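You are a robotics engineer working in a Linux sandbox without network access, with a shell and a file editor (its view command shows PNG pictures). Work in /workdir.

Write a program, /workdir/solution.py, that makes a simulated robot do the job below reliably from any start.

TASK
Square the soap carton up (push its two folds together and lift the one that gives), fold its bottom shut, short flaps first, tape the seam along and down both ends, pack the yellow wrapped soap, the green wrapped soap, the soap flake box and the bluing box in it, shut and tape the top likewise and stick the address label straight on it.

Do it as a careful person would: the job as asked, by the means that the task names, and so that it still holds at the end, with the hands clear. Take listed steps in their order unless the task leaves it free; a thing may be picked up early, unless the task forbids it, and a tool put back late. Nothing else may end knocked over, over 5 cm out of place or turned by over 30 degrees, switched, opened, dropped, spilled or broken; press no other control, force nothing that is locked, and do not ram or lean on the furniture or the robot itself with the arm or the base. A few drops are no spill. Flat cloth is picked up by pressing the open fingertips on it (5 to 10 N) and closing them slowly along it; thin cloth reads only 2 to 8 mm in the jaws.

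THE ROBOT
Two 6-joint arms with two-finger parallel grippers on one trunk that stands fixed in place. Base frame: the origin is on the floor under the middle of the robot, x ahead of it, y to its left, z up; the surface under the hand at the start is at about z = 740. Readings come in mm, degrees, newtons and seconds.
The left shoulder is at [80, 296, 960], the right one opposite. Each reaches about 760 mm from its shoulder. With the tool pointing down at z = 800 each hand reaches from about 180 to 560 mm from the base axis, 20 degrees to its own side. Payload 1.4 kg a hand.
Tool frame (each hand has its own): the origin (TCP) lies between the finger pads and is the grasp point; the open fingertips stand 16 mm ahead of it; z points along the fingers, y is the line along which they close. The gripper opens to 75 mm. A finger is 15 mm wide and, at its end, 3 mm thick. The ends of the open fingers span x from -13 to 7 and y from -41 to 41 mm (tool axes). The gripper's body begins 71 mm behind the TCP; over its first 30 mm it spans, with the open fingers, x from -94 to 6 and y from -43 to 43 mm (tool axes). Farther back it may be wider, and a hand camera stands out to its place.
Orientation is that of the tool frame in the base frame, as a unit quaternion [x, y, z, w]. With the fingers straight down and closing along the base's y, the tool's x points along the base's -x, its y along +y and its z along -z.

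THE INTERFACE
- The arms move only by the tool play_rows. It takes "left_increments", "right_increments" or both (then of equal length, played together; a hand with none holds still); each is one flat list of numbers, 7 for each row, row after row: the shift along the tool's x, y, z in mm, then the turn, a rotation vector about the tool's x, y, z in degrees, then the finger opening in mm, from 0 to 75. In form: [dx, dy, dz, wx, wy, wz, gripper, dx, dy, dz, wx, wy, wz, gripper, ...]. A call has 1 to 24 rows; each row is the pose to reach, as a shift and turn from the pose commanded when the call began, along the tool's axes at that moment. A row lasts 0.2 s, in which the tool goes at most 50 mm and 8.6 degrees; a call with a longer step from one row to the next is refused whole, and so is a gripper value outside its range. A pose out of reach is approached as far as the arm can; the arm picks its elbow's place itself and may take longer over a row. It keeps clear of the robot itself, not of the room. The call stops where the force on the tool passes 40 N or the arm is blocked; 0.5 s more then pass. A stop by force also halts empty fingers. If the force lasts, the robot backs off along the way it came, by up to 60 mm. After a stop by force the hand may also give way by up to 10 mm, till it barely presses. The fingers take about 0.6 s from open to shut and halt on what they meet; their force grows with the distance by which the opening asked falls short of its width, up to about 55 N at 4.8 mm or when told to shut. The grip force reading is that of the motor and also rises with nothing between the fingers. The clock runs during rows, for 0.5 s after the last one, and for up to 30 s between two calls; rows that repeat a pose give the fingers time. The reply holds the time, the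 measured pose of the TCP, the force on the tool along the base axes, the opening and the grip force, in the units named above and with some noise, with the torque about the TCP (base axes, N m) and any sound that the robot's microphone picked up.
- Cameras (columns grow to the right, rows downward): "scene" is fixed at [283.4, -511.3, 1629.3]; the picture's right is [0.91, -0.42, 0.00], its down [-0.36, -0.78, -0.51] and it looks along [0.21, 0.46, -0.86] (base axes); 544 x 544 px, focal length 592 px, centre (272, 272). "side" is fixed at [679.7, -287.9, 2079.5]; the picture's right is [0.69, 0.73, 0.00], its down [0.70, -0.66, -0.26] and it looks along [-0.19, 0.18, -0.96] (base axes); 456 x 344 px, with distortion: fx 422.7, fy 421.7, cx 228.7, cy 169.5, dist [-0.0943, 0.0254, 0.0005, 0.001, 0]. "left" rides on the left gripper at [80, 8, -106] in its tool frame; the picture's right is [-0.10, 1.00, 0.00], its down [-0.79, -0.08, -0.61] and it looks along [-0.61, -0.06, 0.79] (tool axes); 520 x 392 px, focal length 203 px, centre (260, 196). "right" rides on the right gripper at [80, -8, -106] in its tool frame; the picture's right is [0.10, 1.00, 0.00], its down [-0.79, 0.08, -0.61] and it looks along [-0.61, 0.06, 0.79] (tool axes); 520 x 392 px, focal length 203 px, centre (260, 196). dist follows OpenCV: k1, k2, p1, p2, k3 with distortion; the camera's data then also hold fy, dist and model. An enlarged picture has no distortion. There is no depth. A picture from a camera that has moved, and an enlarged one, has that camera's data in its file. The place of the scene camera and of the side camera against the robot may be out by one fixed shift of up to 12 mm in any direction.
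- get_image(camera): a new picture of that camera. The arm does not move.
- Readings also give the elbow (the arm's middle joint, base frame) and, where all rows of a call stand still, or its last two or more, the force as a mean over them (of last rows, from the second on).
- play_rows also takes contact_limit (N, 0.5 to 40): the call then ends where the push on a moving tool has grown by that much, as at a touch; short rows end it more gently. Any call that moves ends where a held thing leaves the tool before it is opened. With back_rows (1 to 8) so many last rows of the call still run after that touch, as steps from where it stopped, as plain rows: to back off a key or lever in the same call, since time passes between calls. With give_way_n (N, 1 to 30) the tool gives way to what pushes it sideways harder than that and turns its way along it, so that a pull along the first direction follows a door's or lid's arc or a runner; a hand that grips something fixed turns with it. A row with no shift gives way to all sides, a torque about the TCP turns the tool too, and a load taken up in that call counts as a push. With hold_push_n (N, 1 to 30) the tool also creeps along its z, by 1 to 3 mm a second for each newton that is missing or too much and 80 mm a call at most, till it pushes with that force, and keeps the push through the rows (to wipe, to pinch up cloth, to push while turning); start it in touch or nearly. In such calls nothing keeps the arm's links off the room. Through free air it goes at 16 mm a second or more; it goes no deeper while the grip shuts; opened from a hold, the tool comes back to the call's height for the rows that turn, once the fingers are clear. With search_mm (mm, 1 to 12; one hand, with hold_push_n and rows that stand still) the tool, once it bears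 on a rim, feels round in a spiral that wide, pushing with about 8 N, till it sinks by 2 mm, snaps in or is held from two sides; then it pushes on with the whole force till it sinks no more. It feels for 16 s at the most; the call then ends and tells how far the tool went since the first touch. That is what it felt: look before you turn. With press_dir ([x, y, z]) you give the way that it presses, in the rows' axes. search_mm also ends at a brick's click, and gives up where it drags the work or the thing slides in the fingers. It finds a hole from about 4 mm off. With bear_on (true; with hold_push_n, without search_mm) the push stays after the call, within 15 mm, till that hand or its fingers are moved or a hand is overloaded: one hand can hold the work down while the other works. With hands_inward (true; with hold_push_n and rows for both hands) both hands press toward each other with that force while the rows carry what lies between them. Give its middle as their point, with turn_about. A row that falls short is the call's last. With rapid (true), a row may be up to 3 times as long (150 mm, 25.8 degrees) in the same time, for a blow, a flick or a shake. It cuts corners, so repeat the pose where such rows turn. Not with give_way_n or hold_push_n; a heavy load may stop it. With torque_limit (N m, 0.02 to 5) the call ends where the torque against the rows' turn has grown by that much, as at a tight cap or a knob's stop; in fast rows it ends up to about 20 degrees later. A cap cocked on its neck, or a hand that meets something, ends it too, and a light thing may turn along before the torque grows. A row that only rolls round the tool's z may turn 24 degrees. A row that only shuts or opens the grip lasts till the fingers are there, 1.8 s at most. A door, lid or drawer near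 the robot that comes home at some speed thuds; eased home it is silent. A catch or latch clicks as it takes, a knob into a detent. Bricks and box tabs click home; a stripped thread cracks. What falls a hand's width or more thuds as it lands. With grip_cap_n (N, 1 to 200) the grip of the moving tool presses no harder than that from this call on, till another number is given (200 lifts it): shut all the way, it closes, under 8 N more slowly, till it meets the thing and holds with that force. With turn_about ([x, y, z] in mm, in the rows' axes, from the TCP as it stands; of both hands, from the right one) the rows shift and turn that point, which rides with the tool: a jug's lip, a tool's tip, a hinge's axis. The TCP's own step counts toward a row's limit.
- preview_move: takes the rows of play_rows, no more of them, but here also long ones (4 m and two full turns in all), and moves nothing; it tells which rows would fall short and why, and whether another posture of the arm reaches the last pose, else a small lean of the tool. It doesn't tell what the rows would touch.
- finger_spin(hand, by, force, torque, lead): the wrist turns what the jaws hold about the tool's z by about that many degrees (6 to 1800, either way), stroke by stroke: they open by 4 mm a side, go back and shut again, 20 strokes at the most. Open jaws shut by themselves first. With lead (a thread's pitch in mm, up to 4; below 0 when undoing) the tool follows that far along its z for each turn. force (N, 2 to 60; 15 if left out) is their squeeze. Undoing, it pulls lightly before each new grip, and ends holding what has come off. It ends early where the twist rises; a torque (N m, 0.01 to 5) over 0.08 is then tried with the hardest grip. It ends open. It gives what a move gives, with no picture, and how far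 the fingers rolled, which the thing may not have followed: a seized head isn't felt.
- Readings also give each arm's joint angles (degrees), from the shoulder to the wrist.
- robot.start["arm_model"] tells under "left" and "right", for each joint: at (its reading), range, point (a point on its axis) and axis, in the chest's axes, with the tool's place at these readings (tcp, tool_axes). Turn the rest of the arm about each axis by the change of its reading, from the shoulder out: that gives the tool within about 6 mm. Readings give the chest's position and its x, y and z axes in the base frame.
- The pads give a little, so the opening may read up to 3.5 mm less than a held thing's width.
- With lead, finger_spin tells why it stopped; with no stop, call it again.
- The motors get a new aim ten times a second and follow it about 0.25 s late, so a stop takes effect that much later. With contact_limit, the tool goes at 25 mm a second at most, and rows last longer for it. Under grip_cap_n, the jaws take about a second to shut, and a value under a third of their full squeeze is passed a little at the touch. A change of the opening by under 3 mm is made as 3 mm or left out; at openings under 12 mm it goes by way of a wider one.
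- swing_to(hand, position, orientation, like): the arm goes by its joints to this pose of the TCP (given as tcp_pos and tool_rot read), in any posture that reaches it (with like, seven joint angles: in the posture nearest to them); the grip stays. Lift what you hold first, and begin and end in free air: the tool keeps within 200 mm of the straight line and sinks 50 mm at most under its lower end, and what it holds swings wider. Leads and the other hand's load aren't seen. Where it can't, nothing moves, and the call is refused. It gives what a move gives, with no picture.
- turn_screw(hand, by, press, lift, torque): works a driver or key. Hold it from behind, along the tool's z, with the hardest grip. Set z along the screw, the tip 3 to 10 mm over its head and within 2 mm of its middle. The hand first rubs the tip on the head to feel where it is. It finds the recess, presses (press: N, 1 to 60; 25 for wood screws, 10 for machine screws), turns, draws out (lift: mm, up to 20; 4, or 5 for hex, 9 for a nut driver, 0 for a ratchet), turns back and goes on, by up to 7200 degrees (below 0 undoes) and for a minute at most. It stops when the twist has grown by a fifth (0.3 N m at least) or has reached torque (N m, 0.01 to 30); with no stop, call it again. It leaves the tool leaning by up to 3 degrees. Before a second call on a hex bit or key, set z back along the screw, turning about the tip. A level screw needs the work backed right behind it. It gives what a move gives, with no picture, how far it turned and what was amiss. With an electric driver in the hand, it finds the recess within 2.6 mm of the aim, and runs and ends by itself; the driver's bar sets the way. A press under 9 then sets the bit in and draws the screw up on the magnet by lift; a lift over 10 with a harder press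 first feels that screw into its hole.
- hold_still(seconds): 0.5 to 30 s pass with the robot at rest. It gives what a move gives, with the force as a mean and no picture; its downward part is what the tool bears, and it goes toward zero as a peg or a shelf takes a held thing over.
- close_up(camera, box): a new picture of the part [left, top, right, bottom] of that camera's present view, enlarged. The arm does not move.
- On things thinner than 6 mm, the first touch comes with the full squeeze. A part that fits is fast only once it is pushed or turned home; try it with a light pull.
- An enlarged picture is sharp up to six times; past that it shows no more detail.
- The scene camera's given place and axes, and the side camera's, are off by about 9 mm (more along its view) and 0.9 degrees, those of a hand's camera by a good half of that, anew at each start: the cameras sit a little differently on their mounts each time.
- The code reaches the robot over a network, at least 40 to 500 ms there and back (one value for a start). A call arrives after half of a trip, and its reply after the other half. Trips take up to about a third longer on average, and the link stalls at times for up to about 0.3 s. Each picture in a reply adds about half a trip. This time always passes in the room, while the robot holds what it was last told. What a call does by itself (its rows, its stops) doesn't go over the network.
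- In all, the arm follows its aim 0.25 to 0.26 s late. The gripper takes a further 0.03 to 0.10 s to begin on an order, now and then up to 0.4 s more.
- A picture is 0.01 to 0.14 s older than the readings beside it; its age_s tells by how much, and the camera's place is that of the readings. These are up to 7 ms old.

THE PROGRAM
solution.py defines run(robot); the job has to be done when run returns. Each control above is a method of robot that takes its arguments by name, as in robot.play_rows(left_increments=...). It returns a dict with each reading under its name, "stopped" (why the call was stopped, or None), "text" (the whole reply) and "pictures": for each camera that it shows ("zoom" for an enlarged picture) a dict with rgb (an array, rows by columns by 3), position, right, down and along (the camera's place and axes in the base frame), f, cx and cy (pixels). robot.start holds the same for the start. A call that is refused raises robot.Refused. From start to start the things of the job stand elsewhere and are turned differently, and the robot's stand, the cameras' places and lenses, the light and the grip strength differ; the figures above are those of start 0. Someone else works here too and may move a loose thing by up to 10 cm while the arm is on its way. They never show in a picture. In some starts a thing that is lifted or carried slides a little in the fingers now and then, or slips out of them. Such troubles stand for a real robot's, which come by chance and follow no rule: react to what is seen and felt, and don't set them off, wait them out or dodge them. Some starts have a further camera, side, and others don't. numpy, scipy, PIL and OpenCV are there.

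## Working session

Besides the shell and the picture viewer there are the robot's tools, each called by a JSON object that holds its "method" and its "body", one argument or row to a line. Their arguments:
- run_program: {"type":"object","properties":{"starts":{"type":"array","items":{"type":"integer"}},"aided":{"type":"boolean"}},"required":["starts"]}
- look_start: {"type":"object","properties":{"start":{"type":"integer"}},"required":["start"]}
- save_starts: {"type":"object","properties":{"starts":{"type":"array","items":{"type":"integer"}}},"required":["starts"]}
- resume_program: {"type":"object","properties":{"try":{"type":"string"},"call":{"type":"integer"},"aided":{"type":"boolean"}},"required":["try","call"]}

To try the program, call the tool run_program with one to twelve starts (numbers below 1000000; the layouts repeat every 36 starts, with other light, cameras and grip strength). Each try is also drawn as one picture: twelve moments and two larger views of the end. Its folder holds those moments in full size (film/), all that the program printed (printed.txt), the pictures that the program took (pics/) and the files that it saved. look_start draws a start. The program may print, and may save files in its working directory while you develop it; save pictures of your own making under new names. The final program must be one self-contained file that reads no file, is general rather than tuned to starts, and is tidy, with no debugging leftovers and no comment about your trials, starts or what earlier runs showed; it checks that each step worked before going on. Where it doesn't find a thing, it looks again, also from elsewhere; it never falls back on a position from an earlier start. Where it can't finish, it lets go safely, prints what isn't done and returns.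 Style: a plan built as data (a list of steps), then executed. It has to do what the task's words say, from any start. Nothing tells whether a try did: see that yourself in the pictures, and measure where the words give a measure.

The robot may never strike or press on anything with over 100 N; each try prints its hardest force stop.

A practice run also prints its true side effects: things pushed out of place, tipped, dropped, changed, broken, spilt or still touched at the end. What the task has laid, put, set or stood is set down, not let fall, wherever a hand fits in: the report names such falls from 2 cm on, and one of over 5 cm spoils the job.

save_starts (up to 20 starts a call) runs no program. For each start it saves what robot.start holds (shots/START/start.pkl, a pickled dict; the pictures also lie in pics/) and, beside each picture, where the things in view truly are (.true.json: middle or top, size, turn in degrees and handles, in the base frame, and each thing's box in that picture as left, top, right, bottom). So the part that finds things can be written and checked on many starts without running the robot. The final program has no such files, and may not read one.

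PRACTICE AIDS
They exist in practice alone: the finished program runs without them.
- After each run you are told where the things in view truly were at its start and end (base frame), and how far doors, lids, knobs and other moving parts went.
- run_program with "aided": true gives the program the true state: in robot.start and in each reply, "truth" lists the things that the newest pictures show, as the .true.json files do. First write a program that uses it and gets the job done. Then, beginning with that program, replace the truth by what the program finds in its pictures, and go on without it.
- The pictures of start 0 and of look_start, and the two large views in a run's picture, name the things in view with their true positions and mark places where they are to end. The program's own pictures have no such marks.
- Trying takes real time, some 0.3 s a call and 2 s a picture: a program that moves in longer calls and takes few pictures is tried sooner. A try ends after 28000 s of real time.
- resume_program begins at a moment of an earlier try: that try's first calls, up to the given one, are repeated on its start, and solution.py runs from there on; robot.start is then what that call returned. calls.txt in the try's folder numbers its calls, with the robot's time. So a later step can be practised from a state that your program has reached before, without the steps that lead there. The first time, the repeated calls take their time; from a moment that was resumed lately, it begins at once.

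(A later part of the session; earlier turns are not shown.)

```bash
cd /workdir; for s in 107 112 101; do echo == $s; W=150 dev/lg 072 $s | grep -E "^ *(bottom|c0|c1|c2|cut) " | head -40; done; cat dev/dbg.py
```

```text
== 107
== 112
== 101

# ---- dev helpers
import pickle, time, os, glob, traceback
np.set_printoptions(linewidth=200, suppress=True, precision=1)
LOG = open('log.txt', 'w')
T0 = time.time()
class DEV: now = 0; mine = Pose(); truth = {}; last = 99; stop_on_trouble = 2; troubles = 0; n = 0; notes = True; calls = 0
def log(*a): print(*a, file=LOG, flush=True)
def st(rig, tag=''):
    for h in HANDS:
        P = rig.pose(h); Aim = rig.aim[h]
        log(' ', tag, h[0], 't=%.0f' % rig.reply['time_s'], 'p', P.p, 'err', P.p - Aim.p, turn_of(P.R @ Aim.R.T), 'F', np.array(rig.reply[h + '_ft_force']), 'op', rig.opening(h), 'room %.0f' % rig.room(h, Aim))
def dev_lag(rig, h):
    lag = rig.told[h].gap(rig.read(h))[0]
    if lag > 53: log('   LAG', h[0], '%.0f' % lag, 'F %.1f' % np.linalg.norm(rig.reply[h + '_ft_force']), [f.name for f in traceback.extract_stack() if f.name not in ('follow', 'go', 'both', 'dev_lag')][-1])
def dump(name, x): pickle.dump(x, open(name, 'wb'))
def plain(v): return dict(rgb=v.rgb, camera=v.camera, f=v.f, centre=v.centre, told=(v.told.p, v.told.R), pose=(v.pose.p, v.pose.R), free=v.free, cast=v.cast, joints=getattr(v, 'joints', None))
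def unplain(d):
    v = View.__new__(View); v.cast = np.zeros(3); v.__dict__.update(d); v.told = Pose(*d['told']); v.pose = Pose(*d['pose']); return v
class Spy:
    def __init__(self, robot):
        self._robot = robot; self.start = robot.start; self.Refused = robot.Refused; self.note(robot.start)
    def note(self, r):
        DEV.now = r.get('time_s', DEV.now)
        if not r.get('pictures'): return
        T = r.get('truth') or []
        if isinstance(T, dict): T = T.get('things', T)
        for t in T:
            name = t['name'].replace('soap carton ', '')
            key = (name, tuple(np.round(np.array(t['centre']) / 25))) if name == 'wrapped soap' else (name,)
            DEV.truth[key] = dict(t, name=name, t=DEV.now)
    def __getattr__(self, name):
        def call(**k):
            r = getattr(self._robot, name)(**k); self.note(r); DEV.calls += 1
            return r
        return call
def fresh(age=6.0):
    D = {}
    for t in sorted(DEV.truth.values(), key=lambda t: -t['t']):
        if t['t'] > DEV.now - age:
            t = dict(t); name = t['name']
            if 'centre' in t: t['centre'] = DEV.mine(t['centre'])
            if 'axis' in t: t['axis'] = DEV.mine.R @ t['axis']
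            if 'yaw' in t: t['yaw'] = t['yaw'] + heading(DEV.mine.R[:, 0])
            while name in D: name += "'"
            D[name] = t
    return D
def wall_angle(D):
    a = [t['now'] if 'back' not in k else 180 - t['now'] for k, t in D.items() if k.endswith('wall')]
    return a[0] if a else None
def box_of(D):
    us = [-np.array(t['axis']) for k, t in D.items() if k.endswith('wall')]
    sg = {'front bottom flap': 1, 'front top flap': -1, 'back bottom flap': -1, 'back top flap': 1}
    vs = [s * np.array(D[k]['axis']) for k, s in sg.items() if k in D]
    if not us or not vs: return None
    u = unit(np.mean(us, 0)); v = unit(np.mean(vs, 0)); v = unit(v - u * (u @ v)); R = np.column_stack([u, v, np.cross(u, v)])
    a = wall_angle(D); d = R @ vec(0, -cos(a), sin(a)); n = R @ vec(0, sin(a), cos(a)); w = R[:, 2]
    offs = {'soap carton': -85 * d - 1.75 * w, 'back wall': 85 * d + 1.75 * w, 'left wall': 120 * v + 1.75 * n, 'right wall': -120 * v - 1.75 * n}
    return Pose(np.mean([np.array(D[k]['centre']) - o for k, o in offs.items() if k in D], 0), R)
def carton_truth(D=None):
    D = D or fresh(); K = box_of(D)
    fl = {''.join(w[0] for w in k.split()[:2]): round(t['now']) for k, t in sorted(D.items()) if 'flap' in k and "'" not in k and abs(t['now']) > 1}
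    if K is None: return None, 'no truth %s' % fl if fl else ''
    return K, 'TRUE %s yaw %.1f top %s walls %s %s' % (K.p, heading(K.R[:, 1]) - 90, np.round(K.R[:, 0] * 100).astype(int), wall_angle(D), fl)
def overlay(v, model, pose, size, out=300):
    m = np.array(model.marks); m = m[~hidden(pose.inv()(v.pose.p), m[:, :3], model.blocks)]
    c = v.project(pose(m[:, :3].mean(0))) if len(m) else v.centre; r = size / 2 * v.f / np.linalg.norm(pose.p - v.pose.p); k = out / 2 / r
    im = cv2.warpAffine(v.rgb, np.array([[k, 0, out / 2 - k * c[0]], [0, k, out / 2 - k * c[1]]]), (out, out), flags=cv2.INTER_CUBIC)
    for u, x in zip((v.project(pose(m[:, :3])) - c) * k + out / 2, m):
        if abs(u).max() < 2000: cv2.circle(im, tuple(int(round(a)) for a in u), 1, (0, 255, 255) if x[6] < 0 else (255, 255, 255) if x[7] > 0 else (0, 0, 0), -1)
    return im
def keep(job, kind, views, model, pose, size, **more):
    DEV.n += 1; name = 'v%04d_%s' % (job.rig.reply['time_s'], kind)
    if views:
        cv2.imwrite(name + '.png', np.hstack([overlay(v, model, pose, size) for v in views[:3]])[..., ::-1])
        pdump(name + '.pkl', dict(views=[plain(v) for v in views], pose=pose, truth=fresh(), obstacles=job.obstacles('carton')[len(job.clutter):], **more))
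    return name
def nearest(D, names, p):
    c = [t for t in D.values() if t['name'] in names]
    return min(c, key=lambda t: np.linalg.norm(t['centre'] - p)) if c else None
GOOD_NAMES = ('wrapped soap', 'soap flake box', 'bluing box')
def dev_survey(job, views):
    D = fresh(999); pairs = []
    for p, names in [(g.pose.p, GOOD_NAMES) for g in job.goods.values()] + [(job.feeder.p, ('address label',)), (job.gun((-141.5, 50.5, 0)), ('red tape gun',)), (job.carton.front().p, ('soap carton',))]:
        t = nearest(D, names, p)
        if t and np.linalg.norm((t['centre'] - p)[:2]) < 25: pairs.append((t['centre'][:2], p[:2]))
    log('  table', job.table.near, job.table.left, 'carton', job.carton.front().p, '%.1f' % heading(job.carton.front().R[:, 0]), 'gun', job.gun.p, '%.0f' % heading(job.gun.R[:, 0]), 'label', job.feeder.p, {k[:5]: g.pose.p[:2].round().tolist() for k, g in job.goods.items()})
    if len(pairs) > 2:
        a, b = map(np.array, zip(*pairs)); ca, cb = a.mean(0), b.mean(0); A, B = a - ca, b - cb
        ang = math.degrees(math.atan2((A[:, 0] * B[:, 1] - A[:, 1] * B[:, 0]).sum(), (A * B).sum()))
        DEV.mine = Pose(np.r_[cb, 0] - rz(ang) @ np.r_[ca, 0], rz(ang))
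        log('  frame', DEV.mine.p, '%.2f' % ang, 'resid', np.linalg.norm(DEV.mine(np.c_[a, 0 * a[:, 0]])[:, :2] - b, axis=1))
def dev_carton(job, views, seen, match, flaps):
    name = keep(job, 'carton', views, seen.model(), seen.pose, 480, before=job.carton, seen=seen, flaps=flaps)
    K, text = carton_truth(); yaw = heading(seen.pose.R[:, 1]) - 90
    err = 'err %s %.1f' % (seen.pose.p - K.p, wrap(yaw - heading(K.R[:, 1]) + 90)) if K else ''
    log('  %s m=%.2f' % (name, match), ''.join(v.camera[0] for v in views), seen.pose.p, '%.1f' % yaw, 'moved %.0f %.1f' % job.carton.pose.gap(seen.pose), 'wall %.0f' % seen.wall if seen.lies() else '', {f: int(seen.upper[f]) for f in flaps} or '', err, text)
def dev_thing(job, views, model, guess, pose, match):
    size = 2.2 * np.linalg.norm(model.marks[:, :3], axis=1).max() + 40
    name = keep(job, 'thing', views, model, pose, size, guess=guess, marks=model.marks, blocks=model.blocks, spacing=model.spacing, carton=job.carton); D = fresh(); err = ''
    if size > 350: P, names, yaw0 = pose @ Pose(-ROLL) @ Pose((-141.5, 50.5, 0)), ('red tape gun',), 0
    elif size > 220: P, names, yaw0 = pose, ('address label',), 90
    else: P, names, yaw0 = pose, GOOD_NAMES, 0
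    t = nearest(D, names, P.p)
    if t: err = '%s err %s %.1f tilt %s' % (t['name'], P.p - t['centre'], wrap(heading(P.R[:, 0]) - t['yaw'] - yaw0, 180), t.get('tilt'))
    log('  %s m=%.2f' % (name, match), ''.join(v.camera[0] for v in views), pose.p, 'moved %.0f %.1f' % guess.gap(pose), err)
def dev_shot(job, size=520):
    if DEV.notes and job.carton: job.rig.look_at(job.carton.pose.p, size, ('scene',)); return True
def dev_note(job, tag):
    st(job.rig, tag)
    if dev_shot(job): log('   ', tag, carton_truth(fresh(0.5))[1])
def dev_gun(job, tag):
    rig = job.rig; box = job.carton.pose; G = box.inv() @ rig.pose('right') @ job.holding['right'][1].inv()
    text = ''
    if tag in ('ready', 'mid', 'bottom', 'c0', 'c1', 'c2', 'cut') and dev_shot(job, 600):
        t = fresh(0.5).get('red tape gun'); text = carton_truth(fresh(0.5))[1]
        if t: text = 'gun err %s ' % (G((-141.5, 50.5, 0)) - box.inv()(t['centre'])) + text
    log('  gun', tag, 't=%.0f' % rig.reply['time_s'], G.p - (0, 0, 52.25), 'op', rig.opening('right'), ''.join(w[0] for w in rig.heard), text.split(' top ')[0])
class _P(pickle.Pickler):
    def persistent_id(self, o):
        if isinstance(o, type) and globals().get(o.__name__) is o and o.__name__ not in ('Rotation',): return ('c', o.__name__)
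        if o is self.robot: return ('r',)
class _U(pickle.Unpickler):
    def persistent_load(self, pid): return globals()[pid[1]] if pid[0] == 'c' else self.robot
def pdump(name, x, robot=_P):
    with open(name, 'wb') as f:
        p = _P(f, 4); p.robot = robot; p.dump(x)
def pload(name, robot=0):
    u = _U(open(name, 'rb')); u.robot = robot; return u.load()
def dev_done(job, number, what):
    rig = job.rig; rig.wait(0.5); r = rig.reply
    pdump('/workdir/dev/ck/%.2f_%d_%d.pkl' % (r['time_s'], r['left_tcp_pos'][0], r['right_tcp_pos'][0]), (what, job, DEV.mine, DEV.calls), rig.robot)
    log('DONE', number, what, 'call', DEV.calls, 't=%.1f real %.0f cpu %.0f' % (r['time_s'], time.time() - T0, time.process_time()))
def dev_start(job):
    robot = Spy(job.rig.robot); job.rig.robot = robot; r = robot.start; DEV.now = r['time_s']
    if r['time_s'] < 1: return job, 0
    def far(f):
        t, a, b = map(float, os.path.basename(f)[:-4].split('_'))
        return 5 * abs(t - r['time_s']) + abs(a - r['left_tcp_pos'][0]) + abs(b - r['right_tcp_pos'][0]) - os.path.getmtime(f) * 1e-9
    f = min(glob.glob('/workdir/dev/ck/*.pkl'), key=far); what, old, DEV.mine, DEV.calls = pload(f, robot); log('RESTORED', what, f)
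    job.__dict__.update(old.__dict__); job.rig.reply = r
    return job, [p[0] for p in PLAN].index(what) + 1
def dev_step(job, number, first, what):
    if first <= number <= DEV.last: log('---', number, what); return True
class Enough(BaseException): pass
def dev_trouble(job, what, trouble):
    log('TROUBLE', what, trouble, [(f.name, f.lineno) for f in traceback.extract_tb(trouble.__traceback__)][1:]); st(job.rig)
    try: dev_shot(job, 800)
    except Exception: pass
    DEV.troubles += 1
    if DEV.troubles >= DEV.stop_on_trouble: raise Enough()
_Rig_init = Rig.__init__
def _init(self, robot):
    if 'scene' not in robot.start.get('pictures', {}): robot = type('R', (), dict(start=dict(robot.start, pictures={'scene': dict(rgb=np.zeros((8, 8, 3), np.uint8), f=1, cx=1, cy=1, position=(0, 0, 0), right=(1, 0, 0), down=(0, 1, 0), along=(0, 0, 1))}), real=robot))
    _Rig_init(self, robot); self.robot = getattr(robot, 'real', robot) if isinstance(robot, type) else robot
Rig.__init__ = _init
_run = run
def run(robot):
    try: _run(robot)
    except Enough: print('dev: stopped')
    except Exception: log(traceback.format_exc()); raise
```

```bash
cd /workdir; for s in 107 112 101; do echo == $s; W=150 dev/lg 072 $s | grep -E "gun (bottom|c0|c1|c2|cut) |far hold" | head -40; done; cat src/g_gun.py; cat dev/lg
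```

```text
== 107
 far hold [89.6 49 42.3 -42.2] 0.2
 gun bottom t=551 [-4.2 123.7 -58.1] op 21.7 rrrrrrrr gun err [1.7 -13.1 3.1] TRUE [421 -170.4 876 ] yaw 31.6
 gun c0 t=552 [2 145.1 -67.5] op 21.7 rrrrrrrr gun err [1.5 -9.4 5.4] TRUE [421 -170.4 876 ] yaw 31.6
 gun c1 t=553 [-0 160.9 -57.3] op 21.7 rrrrrrrr gun err [2.8 -12.7 4.3] TRUE [421 -170.4 876 ] yaw 31.6
 gun c2 t=556 [0.2 162.4 -57.4] op 21.7 rrrrrrrr gun err [2.8 -13 4.1] TRUE [415.8 -156.5 889.4] yaw 30.3
 gun cut t=560 [2.6 60.1 66 ] op 21.7 rrrrrrrrs gun err [2.8 -9.3 -0.5] TRUE [415.1 -160.8 879.6] yaw 29.5
 far hold [60 40 40 -60] 6.2
 gun bottom t=1143 [-4.8 124.5 -61.3] op 22.0 rrrrrrrsr gun err [-3.8 -14 2.3] TRUE [417.8 -194 792 ] yaw 39.9
 gun c0 t=1145 [5.7 149.8 -63.4] op 22.0 rrrrrrrsr gun err [-2.7 -10.5 4.3] TRUE [417.8 -194 792 ] yaw 39.9
 gun c1 t=1146 [0.3 163 -57.7] op 22.0 rrrrrrrsr gun err [-2.7 -12.8 1.9] TRUE [417.8 -194 792 ] yaw 39.9
 gun c2 t=1148 [0.2 162.8 -58 ] op 22.0 rrrrrrrsr gun err [-2.8 -13.1 1.7] TRUE [417.8 -194 792 ] yaw 39.9
 gun cut t=1152 [2.5 58.6 63.2] op 21.7 rrrrrrrsrs gun err [-1.8 -6.7 -4.8] TRUE [417.8 -194 792 ] yaw 39.9
== 112
 far hold [74.1 38.7 51.1 -57.5] 0.0
 gun bottom t=600 [-7.6 119.3 -61.7] op 21.8 rrrrrrrr gun err [3.6 -12.9 3.1] TRUE [437.5 -179.8 876 ] yaw 35.4
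 gun c0 t=602 [1.9 145.8 -66 ] op 21.8 rrrrrrrr gun err [3.5 -10 3.5] TRUE [436.6 -180.8 876 ] yaw 35.4
 gun c1 t=604 [2.9 162.1 -59.7] op 21.8 rrrrrrrr gun err [4.5 -12.1 2.2] TRUE [436.6 -180.8 876 ] yaw 35.4
 gun c2 t=606 [2.8 161.9 -59.8] op 21.8 rrrrrrrr gun err [4.6 -12.4 2.1] TRUE [435.4 -180.7 876 ] yaw 35.7
 gun cut t=610 [1 57.1 58.9] op 21.8 rrrrrrrrs gun err [3.4 -8.6 -4.8] TRUE [435.4 -180.7 876 ] yaw 35.7
 far hold [60 40 40 -60] 11.5
 gun bottom t=1117 [-3.5 125.4 -61.3] op 21.8 rrrrrrrrrsr gun err [1.5 -10.8 3.5] TRUE [420.9 -203.8 792 ] yaw 38.6
 gun c0 t=1118 [5.1 146.1 -63.3] op 21.8 rrrrrrrrrsr gun err [2.1 -7.6 4.8] TRUE [420.9 -203.8 792 ] yaw 38.6
 gun c1 t=1120 [2.1 160.7 -55.4] op 21.8 rrrrrrrrrsr gun err [2.5 -10.2 3.3] TRUE [420.9 -203.8 792 ] yaw 38.6
 gun c2 t=1122 [2 160.1 -55.8] op 21.8 rrrrrrrrrsr gun err [1.6 -10.1 2.9] TRUE [420.9 -203.8 792 ] yaw 38.6
 gun cut t=1126 [-2.7 60.2 61.2] op 21.8 rrrrrrrrrsrs gun err [2.7 -6.4 -1.9] TRUE [420.9 -203.8 792 ] yaw 38.6
== 101
 far hold [62.1 44 40.5 -57.8] 0.1
 gun bottom t=468 [-1.3 122.5 -56.9] op 22.0 rrrrrrrrr gun err [3.5 -6.4 4.1] TRUE [415.5 -175.2 876 ] yaw 35.3
 gun c0 t=469 [3.7 141.8 -63.7] op 22.0 rrrrrrrrr gun err [3.5 -2.8 4.8] TRUE [415.1 -175.2 876 ] yaw 35.3
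 gun c1 t=471 [2.8 156.5 -53.8] op 22.0 rrrrrrrrr gun err [4.4 -7.5 5.1] TRUE [415.1 -175.2 876 ] yaw 35.3
 gun c2 t=474 [3 156.7 -53.5] op 22.0 rrrrrrrrr gun err [3.7 -6.9 5.4] TRUE [412.9 -166.5 876 ] yaw 38.5
 gun cut t=478 [0.1 59.5 64 ] op 22.0 rrrrrrrrrs gun err [2.4 -6.8 1.6] TRUE [412.9 -166.5 876 ] yaw 38.5
 far hold [60 40 40 -60] 1.5
 gun bottom t=1052 [2 132.2 -56.7] op 22.0 rrrrrrrrsr gun err [4.5 -4 4.8] TRUE [419.9 -188.9 792 ] yaw 36.1
 gun c0 t=1054 [7 147 -57.4] op 22.0 rrrrrrrrsr gun err [3.7 -0.1 5 ] TRUE [420 -189 792] yaw 36.1
 gun c1 t=1055 [4.4 161.6 -52.4] op 22.0 rrrrrrrrsr gun err [4.1 -4.1 4.3] TRUE [420 -189 792] yaw 36.1
 gun c2 t=1058 [4.4 161.2 -52.4] op 22.0 rrrrrrrrsr gun err [4 -4.5 5.3] TRUE [420 -189 792] yaw 36.1
 gun cut t=1062 [2.3 58.8 63.3] op 22.0 rrrrrrrrsrs gun err [4.1 -6.4 2.4] TRUE [420 -189 792] yaw 36.1

# ---------------------------------------------------------------- the tape gun

# Its frame: origin in the roller, x from the handle toward the roller, z up as it lies on the table.
ROLLER, ROLL, HANDLE_Y, GUN_WEIGHT, GUN_MIDDLE = 12.0, vec(-106, 58, 0), 30.0, 4.5, vec(-125, 50, 0)
GUN_BALLS = np.array([[0, 0, z, 12] for z in (-17, 0, 17)] + [[-11, 20, z, 6] for z in (-20, 0, 20)]
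                     + [[ROLL[0] + 40 * cos(a), ROLL[1] + 40 * sin(a), z, 16] for a in range(0, 360, 40) for z in (-14, 14)]
                     + [[x, HANDLE_Y, 2, 16] for x in (-180, -215, -250, -284)]
                     + [[x, 8, -24, 6] for x in (-30, -60, -90)], float)


def gun_grasp(back, tilt, flipped):
    """The hand on the handle, in the gun's frame; flipped, its camera looks from over the roll."""
    return Pose((-back, HANDLE_Y, -4), ry(-tilt) @ DOWN @ rz(180 * flipped))


def gun_at(box, along, height, rise):
    """The gun over the seam: roller at this place against the carton's top, handle raised by rise."""
    x = vec(0, -cos(rise), -sin(rise))
    return box @ Pose((0, along, LONG_HINGE + BOARD / 2 + height), np.column_stack([x, np.cross((-1, 0, 0), x), (-1, 0, 0)]))
#!/bin/bash
# dev/lg RUN START [from-regex] : compact log
f=/workdir/runs/$1_start$2/log.txt
sed -n "/${3:-.}/,\$p" $f | grep -v "^   plan\|^  drag " | sed 's/  */ /g; s/\[ /[/g; s/\. / /g; s/\.\]/]/g' | cut -c1-${W:-210}
```

```bash
cd /workdir; cat src/n_flaps.py; W=200 dev/lg 072 107 "--- 16" | head -50
```

```text
# ---------------------------------------------------------------- folding the flaps

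KEPT_AT = 27


def creasing_plan(job, hand):
    """An open hand's pose, by flap angle, as one finger folds its short flap in and the other stays outside."""
    side = -SIDE[hand]

    def pose(x, angle, gap=0.0):
        toward, left, spin = blend(x[:9], angle, (0, 70, 131))
        box, radius = job.carton.squared(), np.interp(angle, (0, 90), (66, 58))
        return on_flap(box, hand, angle, radius, x[9], leaning(box, toward, side * left, spin), gap, 75, -side)

    def stances(x):
        box = job.carton.squared()
        return [Stance({hand: pose(x, angle, gap)}, carton_blocks(box, {"far": 0, "near": 0, hand: angle}, solid=False), {hand: 75})
                for angle, gap in ((0, 20), (0, 0), (35, 0), (70, 0), (100, 0), (131, 0))]

    x, left = tune(stances, (0, 25, 0, 0, 15, 0, 0, 0, 0, -35), (15, 15, 20, 12, 12, 12, 8, 3, 3, 10), job.obstacles("carton"))
    log('  crease', hand, x, round(left, 1))  # DEV
    return functools.partial(pose, x)


def keeping_plan(job):
    """The closed right hand's pose, by flap angle and distance from the hinge, on its short flap."""
    def pose(x, angle, gap=0.0, radius=60):
        box = job.carton.pose
        return on_flap(box, "right", angle, radius, x[6], leaning(box, *blend(x[:6], angle, (0, 95))), gap)

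    def stances(x):
        return [Stance({"right": pose(x, *place)}, carton_blocks(job.carton.pose, {"far": far, "near": near, "right": place[0]}))
                for *place, far, near in ((0, 20, 0, 0), (0, 0, 0, 0), (95, 0, KEPT_AT, 43, 30), (95, 0, KEPT_AT, 72, 0))]

    x, left = tune(stances, (-10, -12, -90, 0, -22, -90, -14), (12, 4, 10, 10, 4, 10, 8), job.obstacles("carton"))
    log('  keep', x, round(left, 1))  # DEV
    return functools.partial(pose, x)


def keep_down(job, pose, start=0):
    """The right fingertip folds its short flap flat, and slides back along it to make way for the long flaps."""
    rig, box = job.rig, job.carton.pose

    def push(angle, radius):
        firmly = np.interp(angle, (50, 95), (2, 1))
        return pushing("right", pose(angle, 0, radius), firmly * flap_push(box, "right", angle, radius))

    if start < 75:
        rig.go("right", *[push(angle, 60) for angle in np.linspace(0, 48, 6)], step=15)
        dev_note(job, 'keep48')  # DEV
        rig.go("right", *[push(angle, 60) for angle in np.linspace(58, 98, 5)], step=15, rest=10)
        dev_note(job, 'keep98')  # DEV
    rig.go("right", *[push(95, radius) for radius in (45, 36, KEPT_AT)], step=8, rest=1)
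    for _ in range(3):
        _, along, height = box.inv()(rig.pose("right")(TIP) - pose(95, 0, KEPT_AT)(TIP) + box.p)
        log('   kept at', round(along, 1), round(height, 1))  # DEV
        if along < 4:
            break
        rig.go("right", rig.aim["right"].shifted(-0.8 * along * box.R[:, 1]), step=6, rest=1)
    dev_note(job, 'kept')  # DEV
    job.keeping = [pose(95, 0, KEPT_AT), pose(0, 25)]


def fold_short_flaps(job):
    """Each flap is pinched against its wall, so that it stays down; over the goods, the right one is held down instead."""
    rig, creasing = job.rig, ["left"] if job.packed else list(HANDS)

    def plan():
        poses = {h: creasing_plan(job, h) if h in creasing else keeping_plan(job) for h in HANDS}
        return {h: poses[h](0, 20) for h in HANDS}, poses

    poses = approach(job, plan, {h: 75 * (h in creasing) for h in HANDS})
    box = job.carton.squared()

    def push(hand, angle):
        return pushing(hand, poses[hand](angle), flap_push(box, hand, angle, 60), vec(0, SIDE[hand] * 39, 14))

    rig.follow({h: [poses[h](0)] for h in HANDS}, step=20)
    first = [h for h in creasing if job.carton.upper[h] > 45] or creasing
    for hands in filter(None, (first, [h for h in creasing if h not in first])):
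        rig.follow({h: [push(h, angle) for angle in np.linspace(0, 131, 14)] for h in hands}, step=20, rest=1)
        dev_note(job, '131')  # DEV
        rig.follow({h: [poses[h](131)] for h in hands}, dict.fromkeys(hands, 0), rest=6, may_stop=True)
    if job.packed:
        keep_down(job, poses["right"])
    else:
        rig.wait(3)
    dev_note(job, 'pinched')  # DEV
    rig.follow({h: [poses[h](131)] for h in creasing}, dict.fromkeys(creasing, 75), rest=2, may_stop=True)
    rig.follow({h: [poses[h](angle) for angle in (115, 100, 85, 70)] + [poses[h](70).backed(70)] for h in creasing}, step=25)
    job.carton = Carton(box, 90, {**job.carton.upper, "left": 95.0, "right": 95.0}, job.carton.lower)
    stand_back(job, creasing)
    see_carton(job, *HANDS, reach=24, swing=8)
    if min(job.carton.upper[h] for h in HANDS) < 80:
        raise Trouble("a short flap has sprung back")


def flap_grip(box, flap, angle, x):
    """The left hand on the left end of a long flap."""
    tilt, radius, along = x[:3]
    frame, side = flap_frame(box, flap, angle), box.R[:, 1]
    return Pose(frame((0, 0, radius)) + along * side, tool_axes(-side * cos(tilt) - frame.R[:, 2] * sin(tilt), -frame.R[:, 2]))


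def winding(box, flap, angle, x, twist=3.0):
    """The pose to command so that the gripped flap comes to this angle."""
    pose = pushing("left", flap_grip(box, flap, angle, x), -3.5 * UP)
    return Pose(pose.p, turn(-twist * flap_frame(box, flap, 0).R[:, 1]) @ pose.R)


def fold_long_flap(job, flap):
    """The left hand rolls it most of the way down and lets it spring back to about half."""
    rig = job.rig

    def plan():
        box, start = job.carton.pose, job.carton.upper[flap]
        others = carton_blocks(box, {f: angle for f, angle in job.carton.upper.items() if f != flap})

        def stances(x):
            for angle, back, opening in ((start, 50, 30), (start, 0, 30), (35, 0, 4), (x[3], 0, 4), (45, 60, 25)):
                yield Stance({"left": flap_grip(box, flap, angle, x).backed(back)}, others, {"left": opening})
            yield Stance({"left": winding(box, flap, x[3], x)})

        x, left = tune(stances, (20, 62, 96, 74), (15, 3, 2, 2), job.obstacles("carton"))
        log('  grip', flap, x, round(left, 1))  # DEV
        return {"left": flap_grip(box, flap, start, x).backed(50)}, x

    x = approach(job, plan, {"left": 32}, flap)
    box, start = job.carton.pose, job.carton.upper[flap]
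    rig.go("left", flap_grip(box, flap, start, x), step=15, rest=1)
    rig.settle("left", flap_grip(box, flap, start, x), tries=1)
    rig.set_grip("left", 0)
    if not 1 < rig.opening("left") < 6:
        raise Trouble(f"the fingers missed the {flap} flap")

    wound = functools.partial(winding, box, flap, x=x)
    rig.go("left", wound(start, twist=0), *[wound(angle) for angle in np.linspace(start + 7, max(start + 7, 32), 5)], step=15, rest=1)
    dev_note(job, '35')  # DEV
    if job.keeping and flap == "near":
        rig.go("right", *job.keeping, step=15)
        job.keeping = None
        dev_note(job, 'unkept')  # DEV
    rig.go("left", *[wound(angle) for angle in np.linspace(40, x[3], 5)], step=15, rest=2, may_stop=True)
    rig.wait(3)
    dev_note(job, '72')  # DEV
    rig.go("left", flap_grip(box, flap, 60, x), flap_grip(box, flap, 45, x), step=15, spin=8)
    rig.set_grip("left", 25, rest=2, may_stop=True)
    rig.go("left", flap_grip(box, flap, 45, x).backed(75), step=20)
    job.carton.upper[flap] = 42.0
    dev_note(job, 'released')  # DEV
    see_carton(job, flap)
    if job.carton.upper[flap] < 30:
        raise Trouble(f"the {flap} flap has sprung back")


def straddle(box, x, height):
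    """The open left hand across the seam, a fingertip over each long flap."""
    axes = leaning(box, 0, x[1], -90)
    return Pose(box((0, x[0], LONG_HINGE + BOARD / 2 + height)) - axes @ vec(-5, 0, 15), axes)


def press_flaps_shut(job):
    """Presses both long flaps flat with the left hand and keeps them so; gives that hand's pose."""
    rig = job.rig

    def plan():
        box = job.carton.pose

        def stances(x):
            return [Stance({"left": straddle(box, x, 85)}, openings={"left": 75}),
                    Stance({"left": straddle(box, x, 0)}, carton_blocks(box, SHUT), {"left": 55})]

        x = tune(stances, (80, 38), (5, 10), job.obstacles("carton"))[0]
        return {"left": straddle(box, x, 90)}, x

    x = approach(job, plan, {"left": 75})
    box = job.carton.pose
    rig.go("left", straddle(box, x, 55), pushing("left", straddle(box, x, 30), -4 * UP), step=15, rest=1)
    rig.go("left", pushing("left", straddle(box, x, 0), -12 * UP), grip=55, step=10, rest=3)
    st(rig, 'pressed')  # DEV
    if box.inv()(rig.pose("left")((-5, 0, 15)))[2] > LONG_HINGE + 14:
        raise Trouble("the long flaps do not go down")
    ajar, job.carton.upper, job.pressing = job.carton.upper, dict(SHUT), True
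    see_carton(job)
    job.mishaps = [Carton(job.carton.pose, 90, ajar, job.carton.lower)] * (ajar != SHUT)
    return straddle(box, x, 0)
--- 16 fold the top's far long flap
 grip far [20.6 59.4 96.5 67.1] 1.9
 v0960_carton m=0.29 slr [423.8 -191.8 792.2] 38.2 moved 2 0.6 {'far': -1} err [3.7 -4.5 0.2] -0.9 TRUE [420.1 -187.2 792 ] yaw 39.1 top [0 0 100] walls 90.6 {'bb': 90, 'bt': 1, 'fb': 90, 'ft': -1, 'l
 35 l t=969 p [406.5 -82.9 893 ] err [9.5 -13.4 32.7] [-5.8 -3.2 0.9] F [1.4 -0.7 6.1] op 2.5 room 40
 35 r t=969 p [469.7 -264.4 849 ] err [-6.8 19.1 22.6] [4.2 2 -0.5] F [-4 4.4 4.5] op 0.0 room 15
 35 TRUE [420.6 -187.2 792 ] yaw 38.6 top [0 0 100] walls 90.6 {'bb': 90, 'bt': 1, 'fb': 90, 'ft': 33, 'lt': 111, 'rt': 100}
 72 l t=975 p [389.1 -97 866.8] err [5.2 -9.2 29.3] [-6.1 -2.4 0.6] F [-0.5 1.9 6.7] op 2.5 room 14
 72 r t=975 p [469.6 -264.8 848.9] err [-7 18.7 22.5] [4.2 2.1 -0.5] F [-4.7 3.9 5.6] op 0.0 room 15
 72 TRUE [420.8 -187.2 792 ] yaw 38.6 top [0 0 100] walls 90.6 {'bt': 1, 'ft': 68, 'lb': 98, 'lt': 111, 'rb': 90, 'rt': 100}
 released l t=980 p [339 -42.5 898 ] err [-2.2 2.1 -5.4] [0.9 0.1 -0.1] F [3.3 -3.3 -4 ] op 24.5 room 25
 released r t=980 p [469.5 -264.8 849.1] err [-7 18.7 22.7] [4.4 2.1 -0.5] F [-3.4 4.6 5 ] op 0.0 room 15
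 released TRUE [420.6 -187.2 792 ] yaw 39.1 top [0 0 100] walls 90.6 {'bb': 90, 'bt': 1, 'ft': 38, 'lt': 111, 'rb': 90, 'rt': 100}
 v0979_carton m=0.24 slr [420.8 -187.2 792.2] 37.6 moved 5 0.6 {'far': 39} err [0.2 -0 0.2] -1.5 TRUE [420.6 -187.2 792 ] yaw 39.1 top [0 0 100] walls 90.6 {'bb': 90, 'bt': 1, 'ft': 38, 'lb': 98, 'lt'
DONE 16 fold the top's far long flap call 546 t=983.3 real 1361 cpu 222
--- 17 fold the top's near long flap
 grip near [20.7 68.3 108.6 71.2] 8.4
 weak 0.18
 v0987_carton m=0.18 slr [420.8 -188.8 792.2] 37.7 moved 2 0.1 {'near': 78} err [0.4 -1.2 0.2] -1.4 TRUE [420.4 -187.6 792 ] yaw 39.1 top [0 0 100] walls 90.6 {'bb': 90, 'fb': 90, 'ft': 38, 'lt': 111,
TROUBLE fold the top's near long flap the fingers missed the near flap [('fold_long_flap', 2236)]
 l t=999 p [342 -114.7 850.2] err [0.1 -0.6 1.5] [-0 0.5 -0.2] F [-2.9 2.8 3.5] op 0.0 room -1
 r t=999 p [470.1 -265.8 848.9] err [-6.4 17.7 22.5] [4.4 2 -0.6] F [-3.8 4.3 5.2] op 0.0 room 15
 weak 0.21
 v1011_carton m=0.21 slr [420 -188 792.2] 37.4 moved 1 0.3 err [-0.3 -2 0.2] -0.5 TRUE [420.3 -186 792 ] yaw 37.8 top [0 0 100] walls 90.6 {'bb': 90, 'ft': 37, 'lb': 98, 'lt': 110, 'rt': 87}
 grip near [26.7 80 121.8 75.2] 12.9
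 v1026_carton m=0.29 slr [420 -186.5 792.2] 38.0 moved 2 0.6 {'near': 0} err [-0.4 -0.6 0.2] 0.2 TRUE [420.4 -185.9 792 ] yaw 37.8 top [0 0 100] walls 90.6 {'bb': 90, 'fb': 90, 'ft': 37, 'lb': 98, 'lt
TROUBLE fold the top's near long flap the fingers missed the near flap [('fold_long_flap', 2236)]
 l t=1034 p [276.1 -144.3 923.1] err [1.1 2.8 -1.1] [0.7 -0.1 0.2] F [-1.6 4.1 -1.2] op 0.0 room 47
 r t=1034 p [254.5 -354.2 951.1] err [-0.5 0.8 -0.9] [-0.1 0.1 0.1] F [0 -0.2 -0.6] op 0.0 room 19
 v1041_carton m=0.35 slr [414.2 -193.8 792.2] 42.0 moved 9 4.0 err [0.7 -2.3 0.2] -0.3 TRUE [413.6 -191.5 792 ] yaw 42.3 top [0 0 100] walls 90.6 {'bb': 90, 'bt': -2, 'ft': 37, 'lb': 98, 'lt': 110, 'r
 grip near [23.9 73.7 112.4 72.5] 10.5
 weak 0.20
 v1046_carton m=0.20 slr [414.2 -193 792.2] 40.7 moved 1 1.3 {'near': 0} err [0.7 -1.5 0.2] -1.7 TRUE [413.6 -191.5 792 ] yaw 42.3 top [0 0 100] walls 90.6 {'bb': 90, 'bt': -2, 'fb': 90, 'ft': 37, 'lb
 35 l t=1057 p [304.2 -136.3 903.1] err [7.9 -12.2 30.7] [-5.1 -4 -0 ] F [-1.9 0.2 5.8] op 2.8 room 38
 35 r t=1057 p [255.6 -355.7 952.7] err [0.6 -0.7 0.7] [-0 0.1 0.2] F [-1.1 1 -0.3] op 0.0 room 19
 35 TRUE [415.5 -193 792 ] yaw 39.9 top [0 0 100] walls 90.6 {'bb': 90, 'bt': 33, 'fb': 90, 'ft': 37, 'lb': 98, 'lt': 110, 'rt': 87}
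 72 l t=1064 p [327.5 -117.6 864.2] err [5 -6.2 27.4] [-4.2 -3.8 -0.1] F [-3.1 0.8 5.5] op 2.8 room 7
 72 r t=1064 p [255.8 -355.9 952.9] err [0.8 -0.9 0.9] [-0 0.1 0.2] F [-0.3 1.2 -0.7] op 0.0 room 19
 72 TRUE [416.2 -193 792 ] yaw 39.9 top [0 0 100] walls 90.6 {'bb': 90, 'bt': 75, 'fb': 90, 'ft': 37, 'lb': 98, 'lt': 109, 'rt': 89}
 released l t=1069 p [284.6 -64 913.4] err [-1.8 0.3 -3 ] [0.4 0.2 -0.1] F [0.9 -1.7 -3.7] op 24.8 room 21
 released r t=1069 p [255.9 -355.9 953 ] err [0.9 -0.9 1 ] [-0.2 -0 0.2] F [-0.2 0.9 -0.1] op 0.0 room 19
 released TRUE [417.5 -193.7 792 ] yaw 39.9 top [0 0 100] walls 90.6 {'bb': 90, 'bt': 42, 'fb': 90, 'ft': 37, 'lb': 98, 'lt': 109, 'rt': 87}
 v1068_carton m=0.32 slr [417.2 -193.8 792.2] 40.3 moved 3 0.4 {'near': 42} err [-0.3 -0.1 0.2] 0.4 TRUE [417.5 -193.7 792 ] yaw 39.9 top [0 0 100] walls 90.6 {'bb': 90, 'bt': 42, 'fb': 90, 'ft': 37, 
DONE 17 fold the top's near long flap call 598 t=1072.0 real 1492 cpu 247
--- 18 tape the top
 v1075_carton m=0.31 slr [418.8 -195.2 792.2] 39.8 moved 2 0.4 err [1.2 -1.6 0.2] -0.0 TRUE [417.5 -193.7 792 ] yaw 39.9 top [0 0 100] walls 90.6 {'bb': 90, 'bt': 42, 'fb': 90, 'ft': 37, 'lb': 98, 'lt
 LAG l 101 F 15.2 press_flaps_shut
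 pressed l t=1082 p [360.8 -126.3 860.3] err [35.6 -50 67.1] [-12.6 -9.1 -0.1] F [-0.3 -0.2 15.2] op 54.6 room 58
 pressed r t=1082 p [256.3 -356.1 953.6] err [1.3 -1.1 1.6] [-0.2 -0 0.2] F [0.2 1.1 -1 ] op 0.0 room 19
 v1082_carton m=0.26 slr [418 -194.5 792.2] 39.2 moved 1 0.6 err [0.5 -0.5 0.2] -0.7 TRUE [417.5 -194 792 ] yaw 39.9 top [0 0 100] walls 90.6 {'bb': 90, 'bt': 90, 'fb': 90, 'ft': 90, 'lb': 98, 'lt': 1
 far hold [60 40 40 -60] 6.2
```

```bash
cd /workdir; W=200 dev/lg 072 101 "--- 11" | head -24; grep -n "plan yellow" runs/072_start101/log.txt
```

```text
--- 11 pack the yellow wrapped soap
 v0559_carton m=0.25 slr [413.5 -186 792.2] 36.5 moved 1 0.0 err [-0.9 -5.8 0.2] 0.4 TRUE [414.4 -180.2 792 ] yaw 36.1 top [0 0 100] walls 88.2 {'bb': 90, 'ft': 1, 'rb': 98}
 v0570_thing m=0.75 sr [236 253.5 759 ] moved 13 0.3 wrapped soap err [-0.5 9.1 0 ] -0.7 tilt 0
STOP ["right hand out of reach, approached as far as the arm can: row 2 (row 2: the arm would meet the robot's body; short by 20.0 mm and 0.0 degrees)"]
TROUBLE pack the yellow wrapped soap stopped: right hand out of reach, approached as far as the arm can: row 2 [('pack', 1750), ('pick', 1587), ('close_in', 1602), ('go', 633), ('follow', 615)]
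 l t=573 p [327.4 323.7 995.2] err [-2.3 0.1 -1.1] [-0 0 0] F [0.3 -1.8 1.6] op 0.0 room 13
 r t=573 p [235 240 816.7] err [0 0 0] [0 0 0] F [-0.7 -5.8 0.8] op 66.0 room 31
 v0584_carton m=0.26 slr [413.5 -183.8 792.2] 37.3 moved 2 0.9 err [-0.9 -3.6 0.2] 1.3 TRUE [414.4 -180.2 792 ] yaw 36.1 top [0 0 100] walls 88.2 {'bb': 90, 'ft': 1, 'rb': 98}
 v0599_thing m=0.94 sl [236 246.2 759 ] moved 7 0.8 wrapped soap err [-0.5 1.9 0 ] 0.1 tilt 0
 put l t=628 p [309.3 4.6 764.3] err [-3.7 1.3 4.3] [0.2 0.7 -0 ] F [-2.8 0.5 5.7] op 44.0 room 14
 put r t=628 p [255.5 -355.6 947.8] err [0.5 -0.6 -4.2] [0.3 -0.2 0.2] F [2.1 -1.4 0.2] op 66.0 room 15
 v0633_carton m=0.26 slr [415.8 -181.5 792.2] 37.9 moved 3 0.6 err [1.5 -1.3 0.2] 1.9 TRUE [414.3 -180.2 792 ] yaw 36.1 top [0 0 100] walls 88.2 {'bb': 90, 'fb': 90, 'ft': 1, 'lb': 98}
 v0645_thing m=0.75 sr [303.2 6.2 759 ] moved 4 0.7 wrapped soap err [0.8 1.9 0 ] -0.7 tilt 0
 put l t=673 p [330.4 322.1 998.9] err [0.7 -1.5 2.6] [-0.1 -0.3 0 ] F [0.7 -1.2 -1 ] op 66.0 room 13
 put r t=673 p [448.6 -169.3 772.1] err [-5.4 -0.1 -0.2] [-0.3 0.8 -0.1] F [-0.9 0.4 2.2] op 44.0 room 48
 v0678_thing m=0.80 sr [455.3 -176.5 766 ] moved 2 1.6 wrapped soap err [-1 -0.8 -1 ] 0.5 tilt 5
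DONE 11 pack the yellow wrapped soap call 336 t=680.5 real 941 cpu 159
--- 12 pack the green wrapped soap
 v0686_thing m=0.88 sl [346.8 197.5 759 ] moved 1 0.0 wrapped soap err [-0.7 0.2 0 ] 0.0 tilt 0
 put l t=708 p [306.9 3.5 763.5] err [-2.3 2.1 3.7] [0.2 0.3 -0 ] F [-0.8 0.6 5 ] op 43.8 room 12
 put r t=708 p [450.6 -168.5 972.9] err [2.2 0.8 -1.4] [-0.2 -0.2 -0.2] F [1 -0.8 -1.5] op 53.0 room 19
 v0712_carton m=0.32 slr [414.2 -181.5 792.2] 37.9 moved 2 0.0 err [-0.1 -1.3 0.2] 1.9 TRUE [414.4 -180.2 792 ] yaw 36.1 top [0 0 100] walls 88.2 {'fb': 90, 'ft': 1, 'lb': 98}
 v0724_thing m=0.85 sr [302.5 6.2 759 ] moved 4 0.0 wrapped soap err [0.1 1.9 0 ] 0.0 tilt 0
 put l t=747 p [330.7 322.2 996.8] err [1 -1.4 0.5] [-0 -0.6 0.1] F [1.2 0.3 -1.1] op 65.8 room 13
8:   plan yellow left [ 9.3  4.1 -1.6 -6.8] 1.0
16:   plan yellow left [ 9.3  4.1 -1.6 -6.8] 1.0
17:   plan yellow left [ 9.3  4.1 -1.6 -6.8] 1.0
18:   plan yellow left [ 9.3  4.1 -1.6 -6.8] 1.0
19:   plan yellow left [ 9.3  4.1 -1.6 -6.8] 1.0
35:   plan yellow left [ 7.9 -0.5 -0.1 -6.8] 0.1
169:   plan yellow right [-24.9  30.6   1.6 -11.8] 7.1
171:   plan yellow right [-24.9  30.6   1.6 -11.8] 7.1
178:   plan yellow right [-29.2  34.1  -4.  -12.3] 8.7
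179:   plan yellow left [ 6.4 -7.5 -4.3 -6.8] 2.6
180:   plan yellow left [ 6.4 -7.5 -4.3 -6.8] 2.6
181:   plan yellow left [ 6.4 -7.5 -4.3 -6.8] 2.6
182:   plan yellow left [ 6.4 -7.5 -4.3 -6.8] 2.6
183:   plan yellow left [ 6.4 -7.5 -4.3 -6.8] 2.6
188:   plan yellow right [ 11.4   5.9  -0.3 -11.9] 0.7
```

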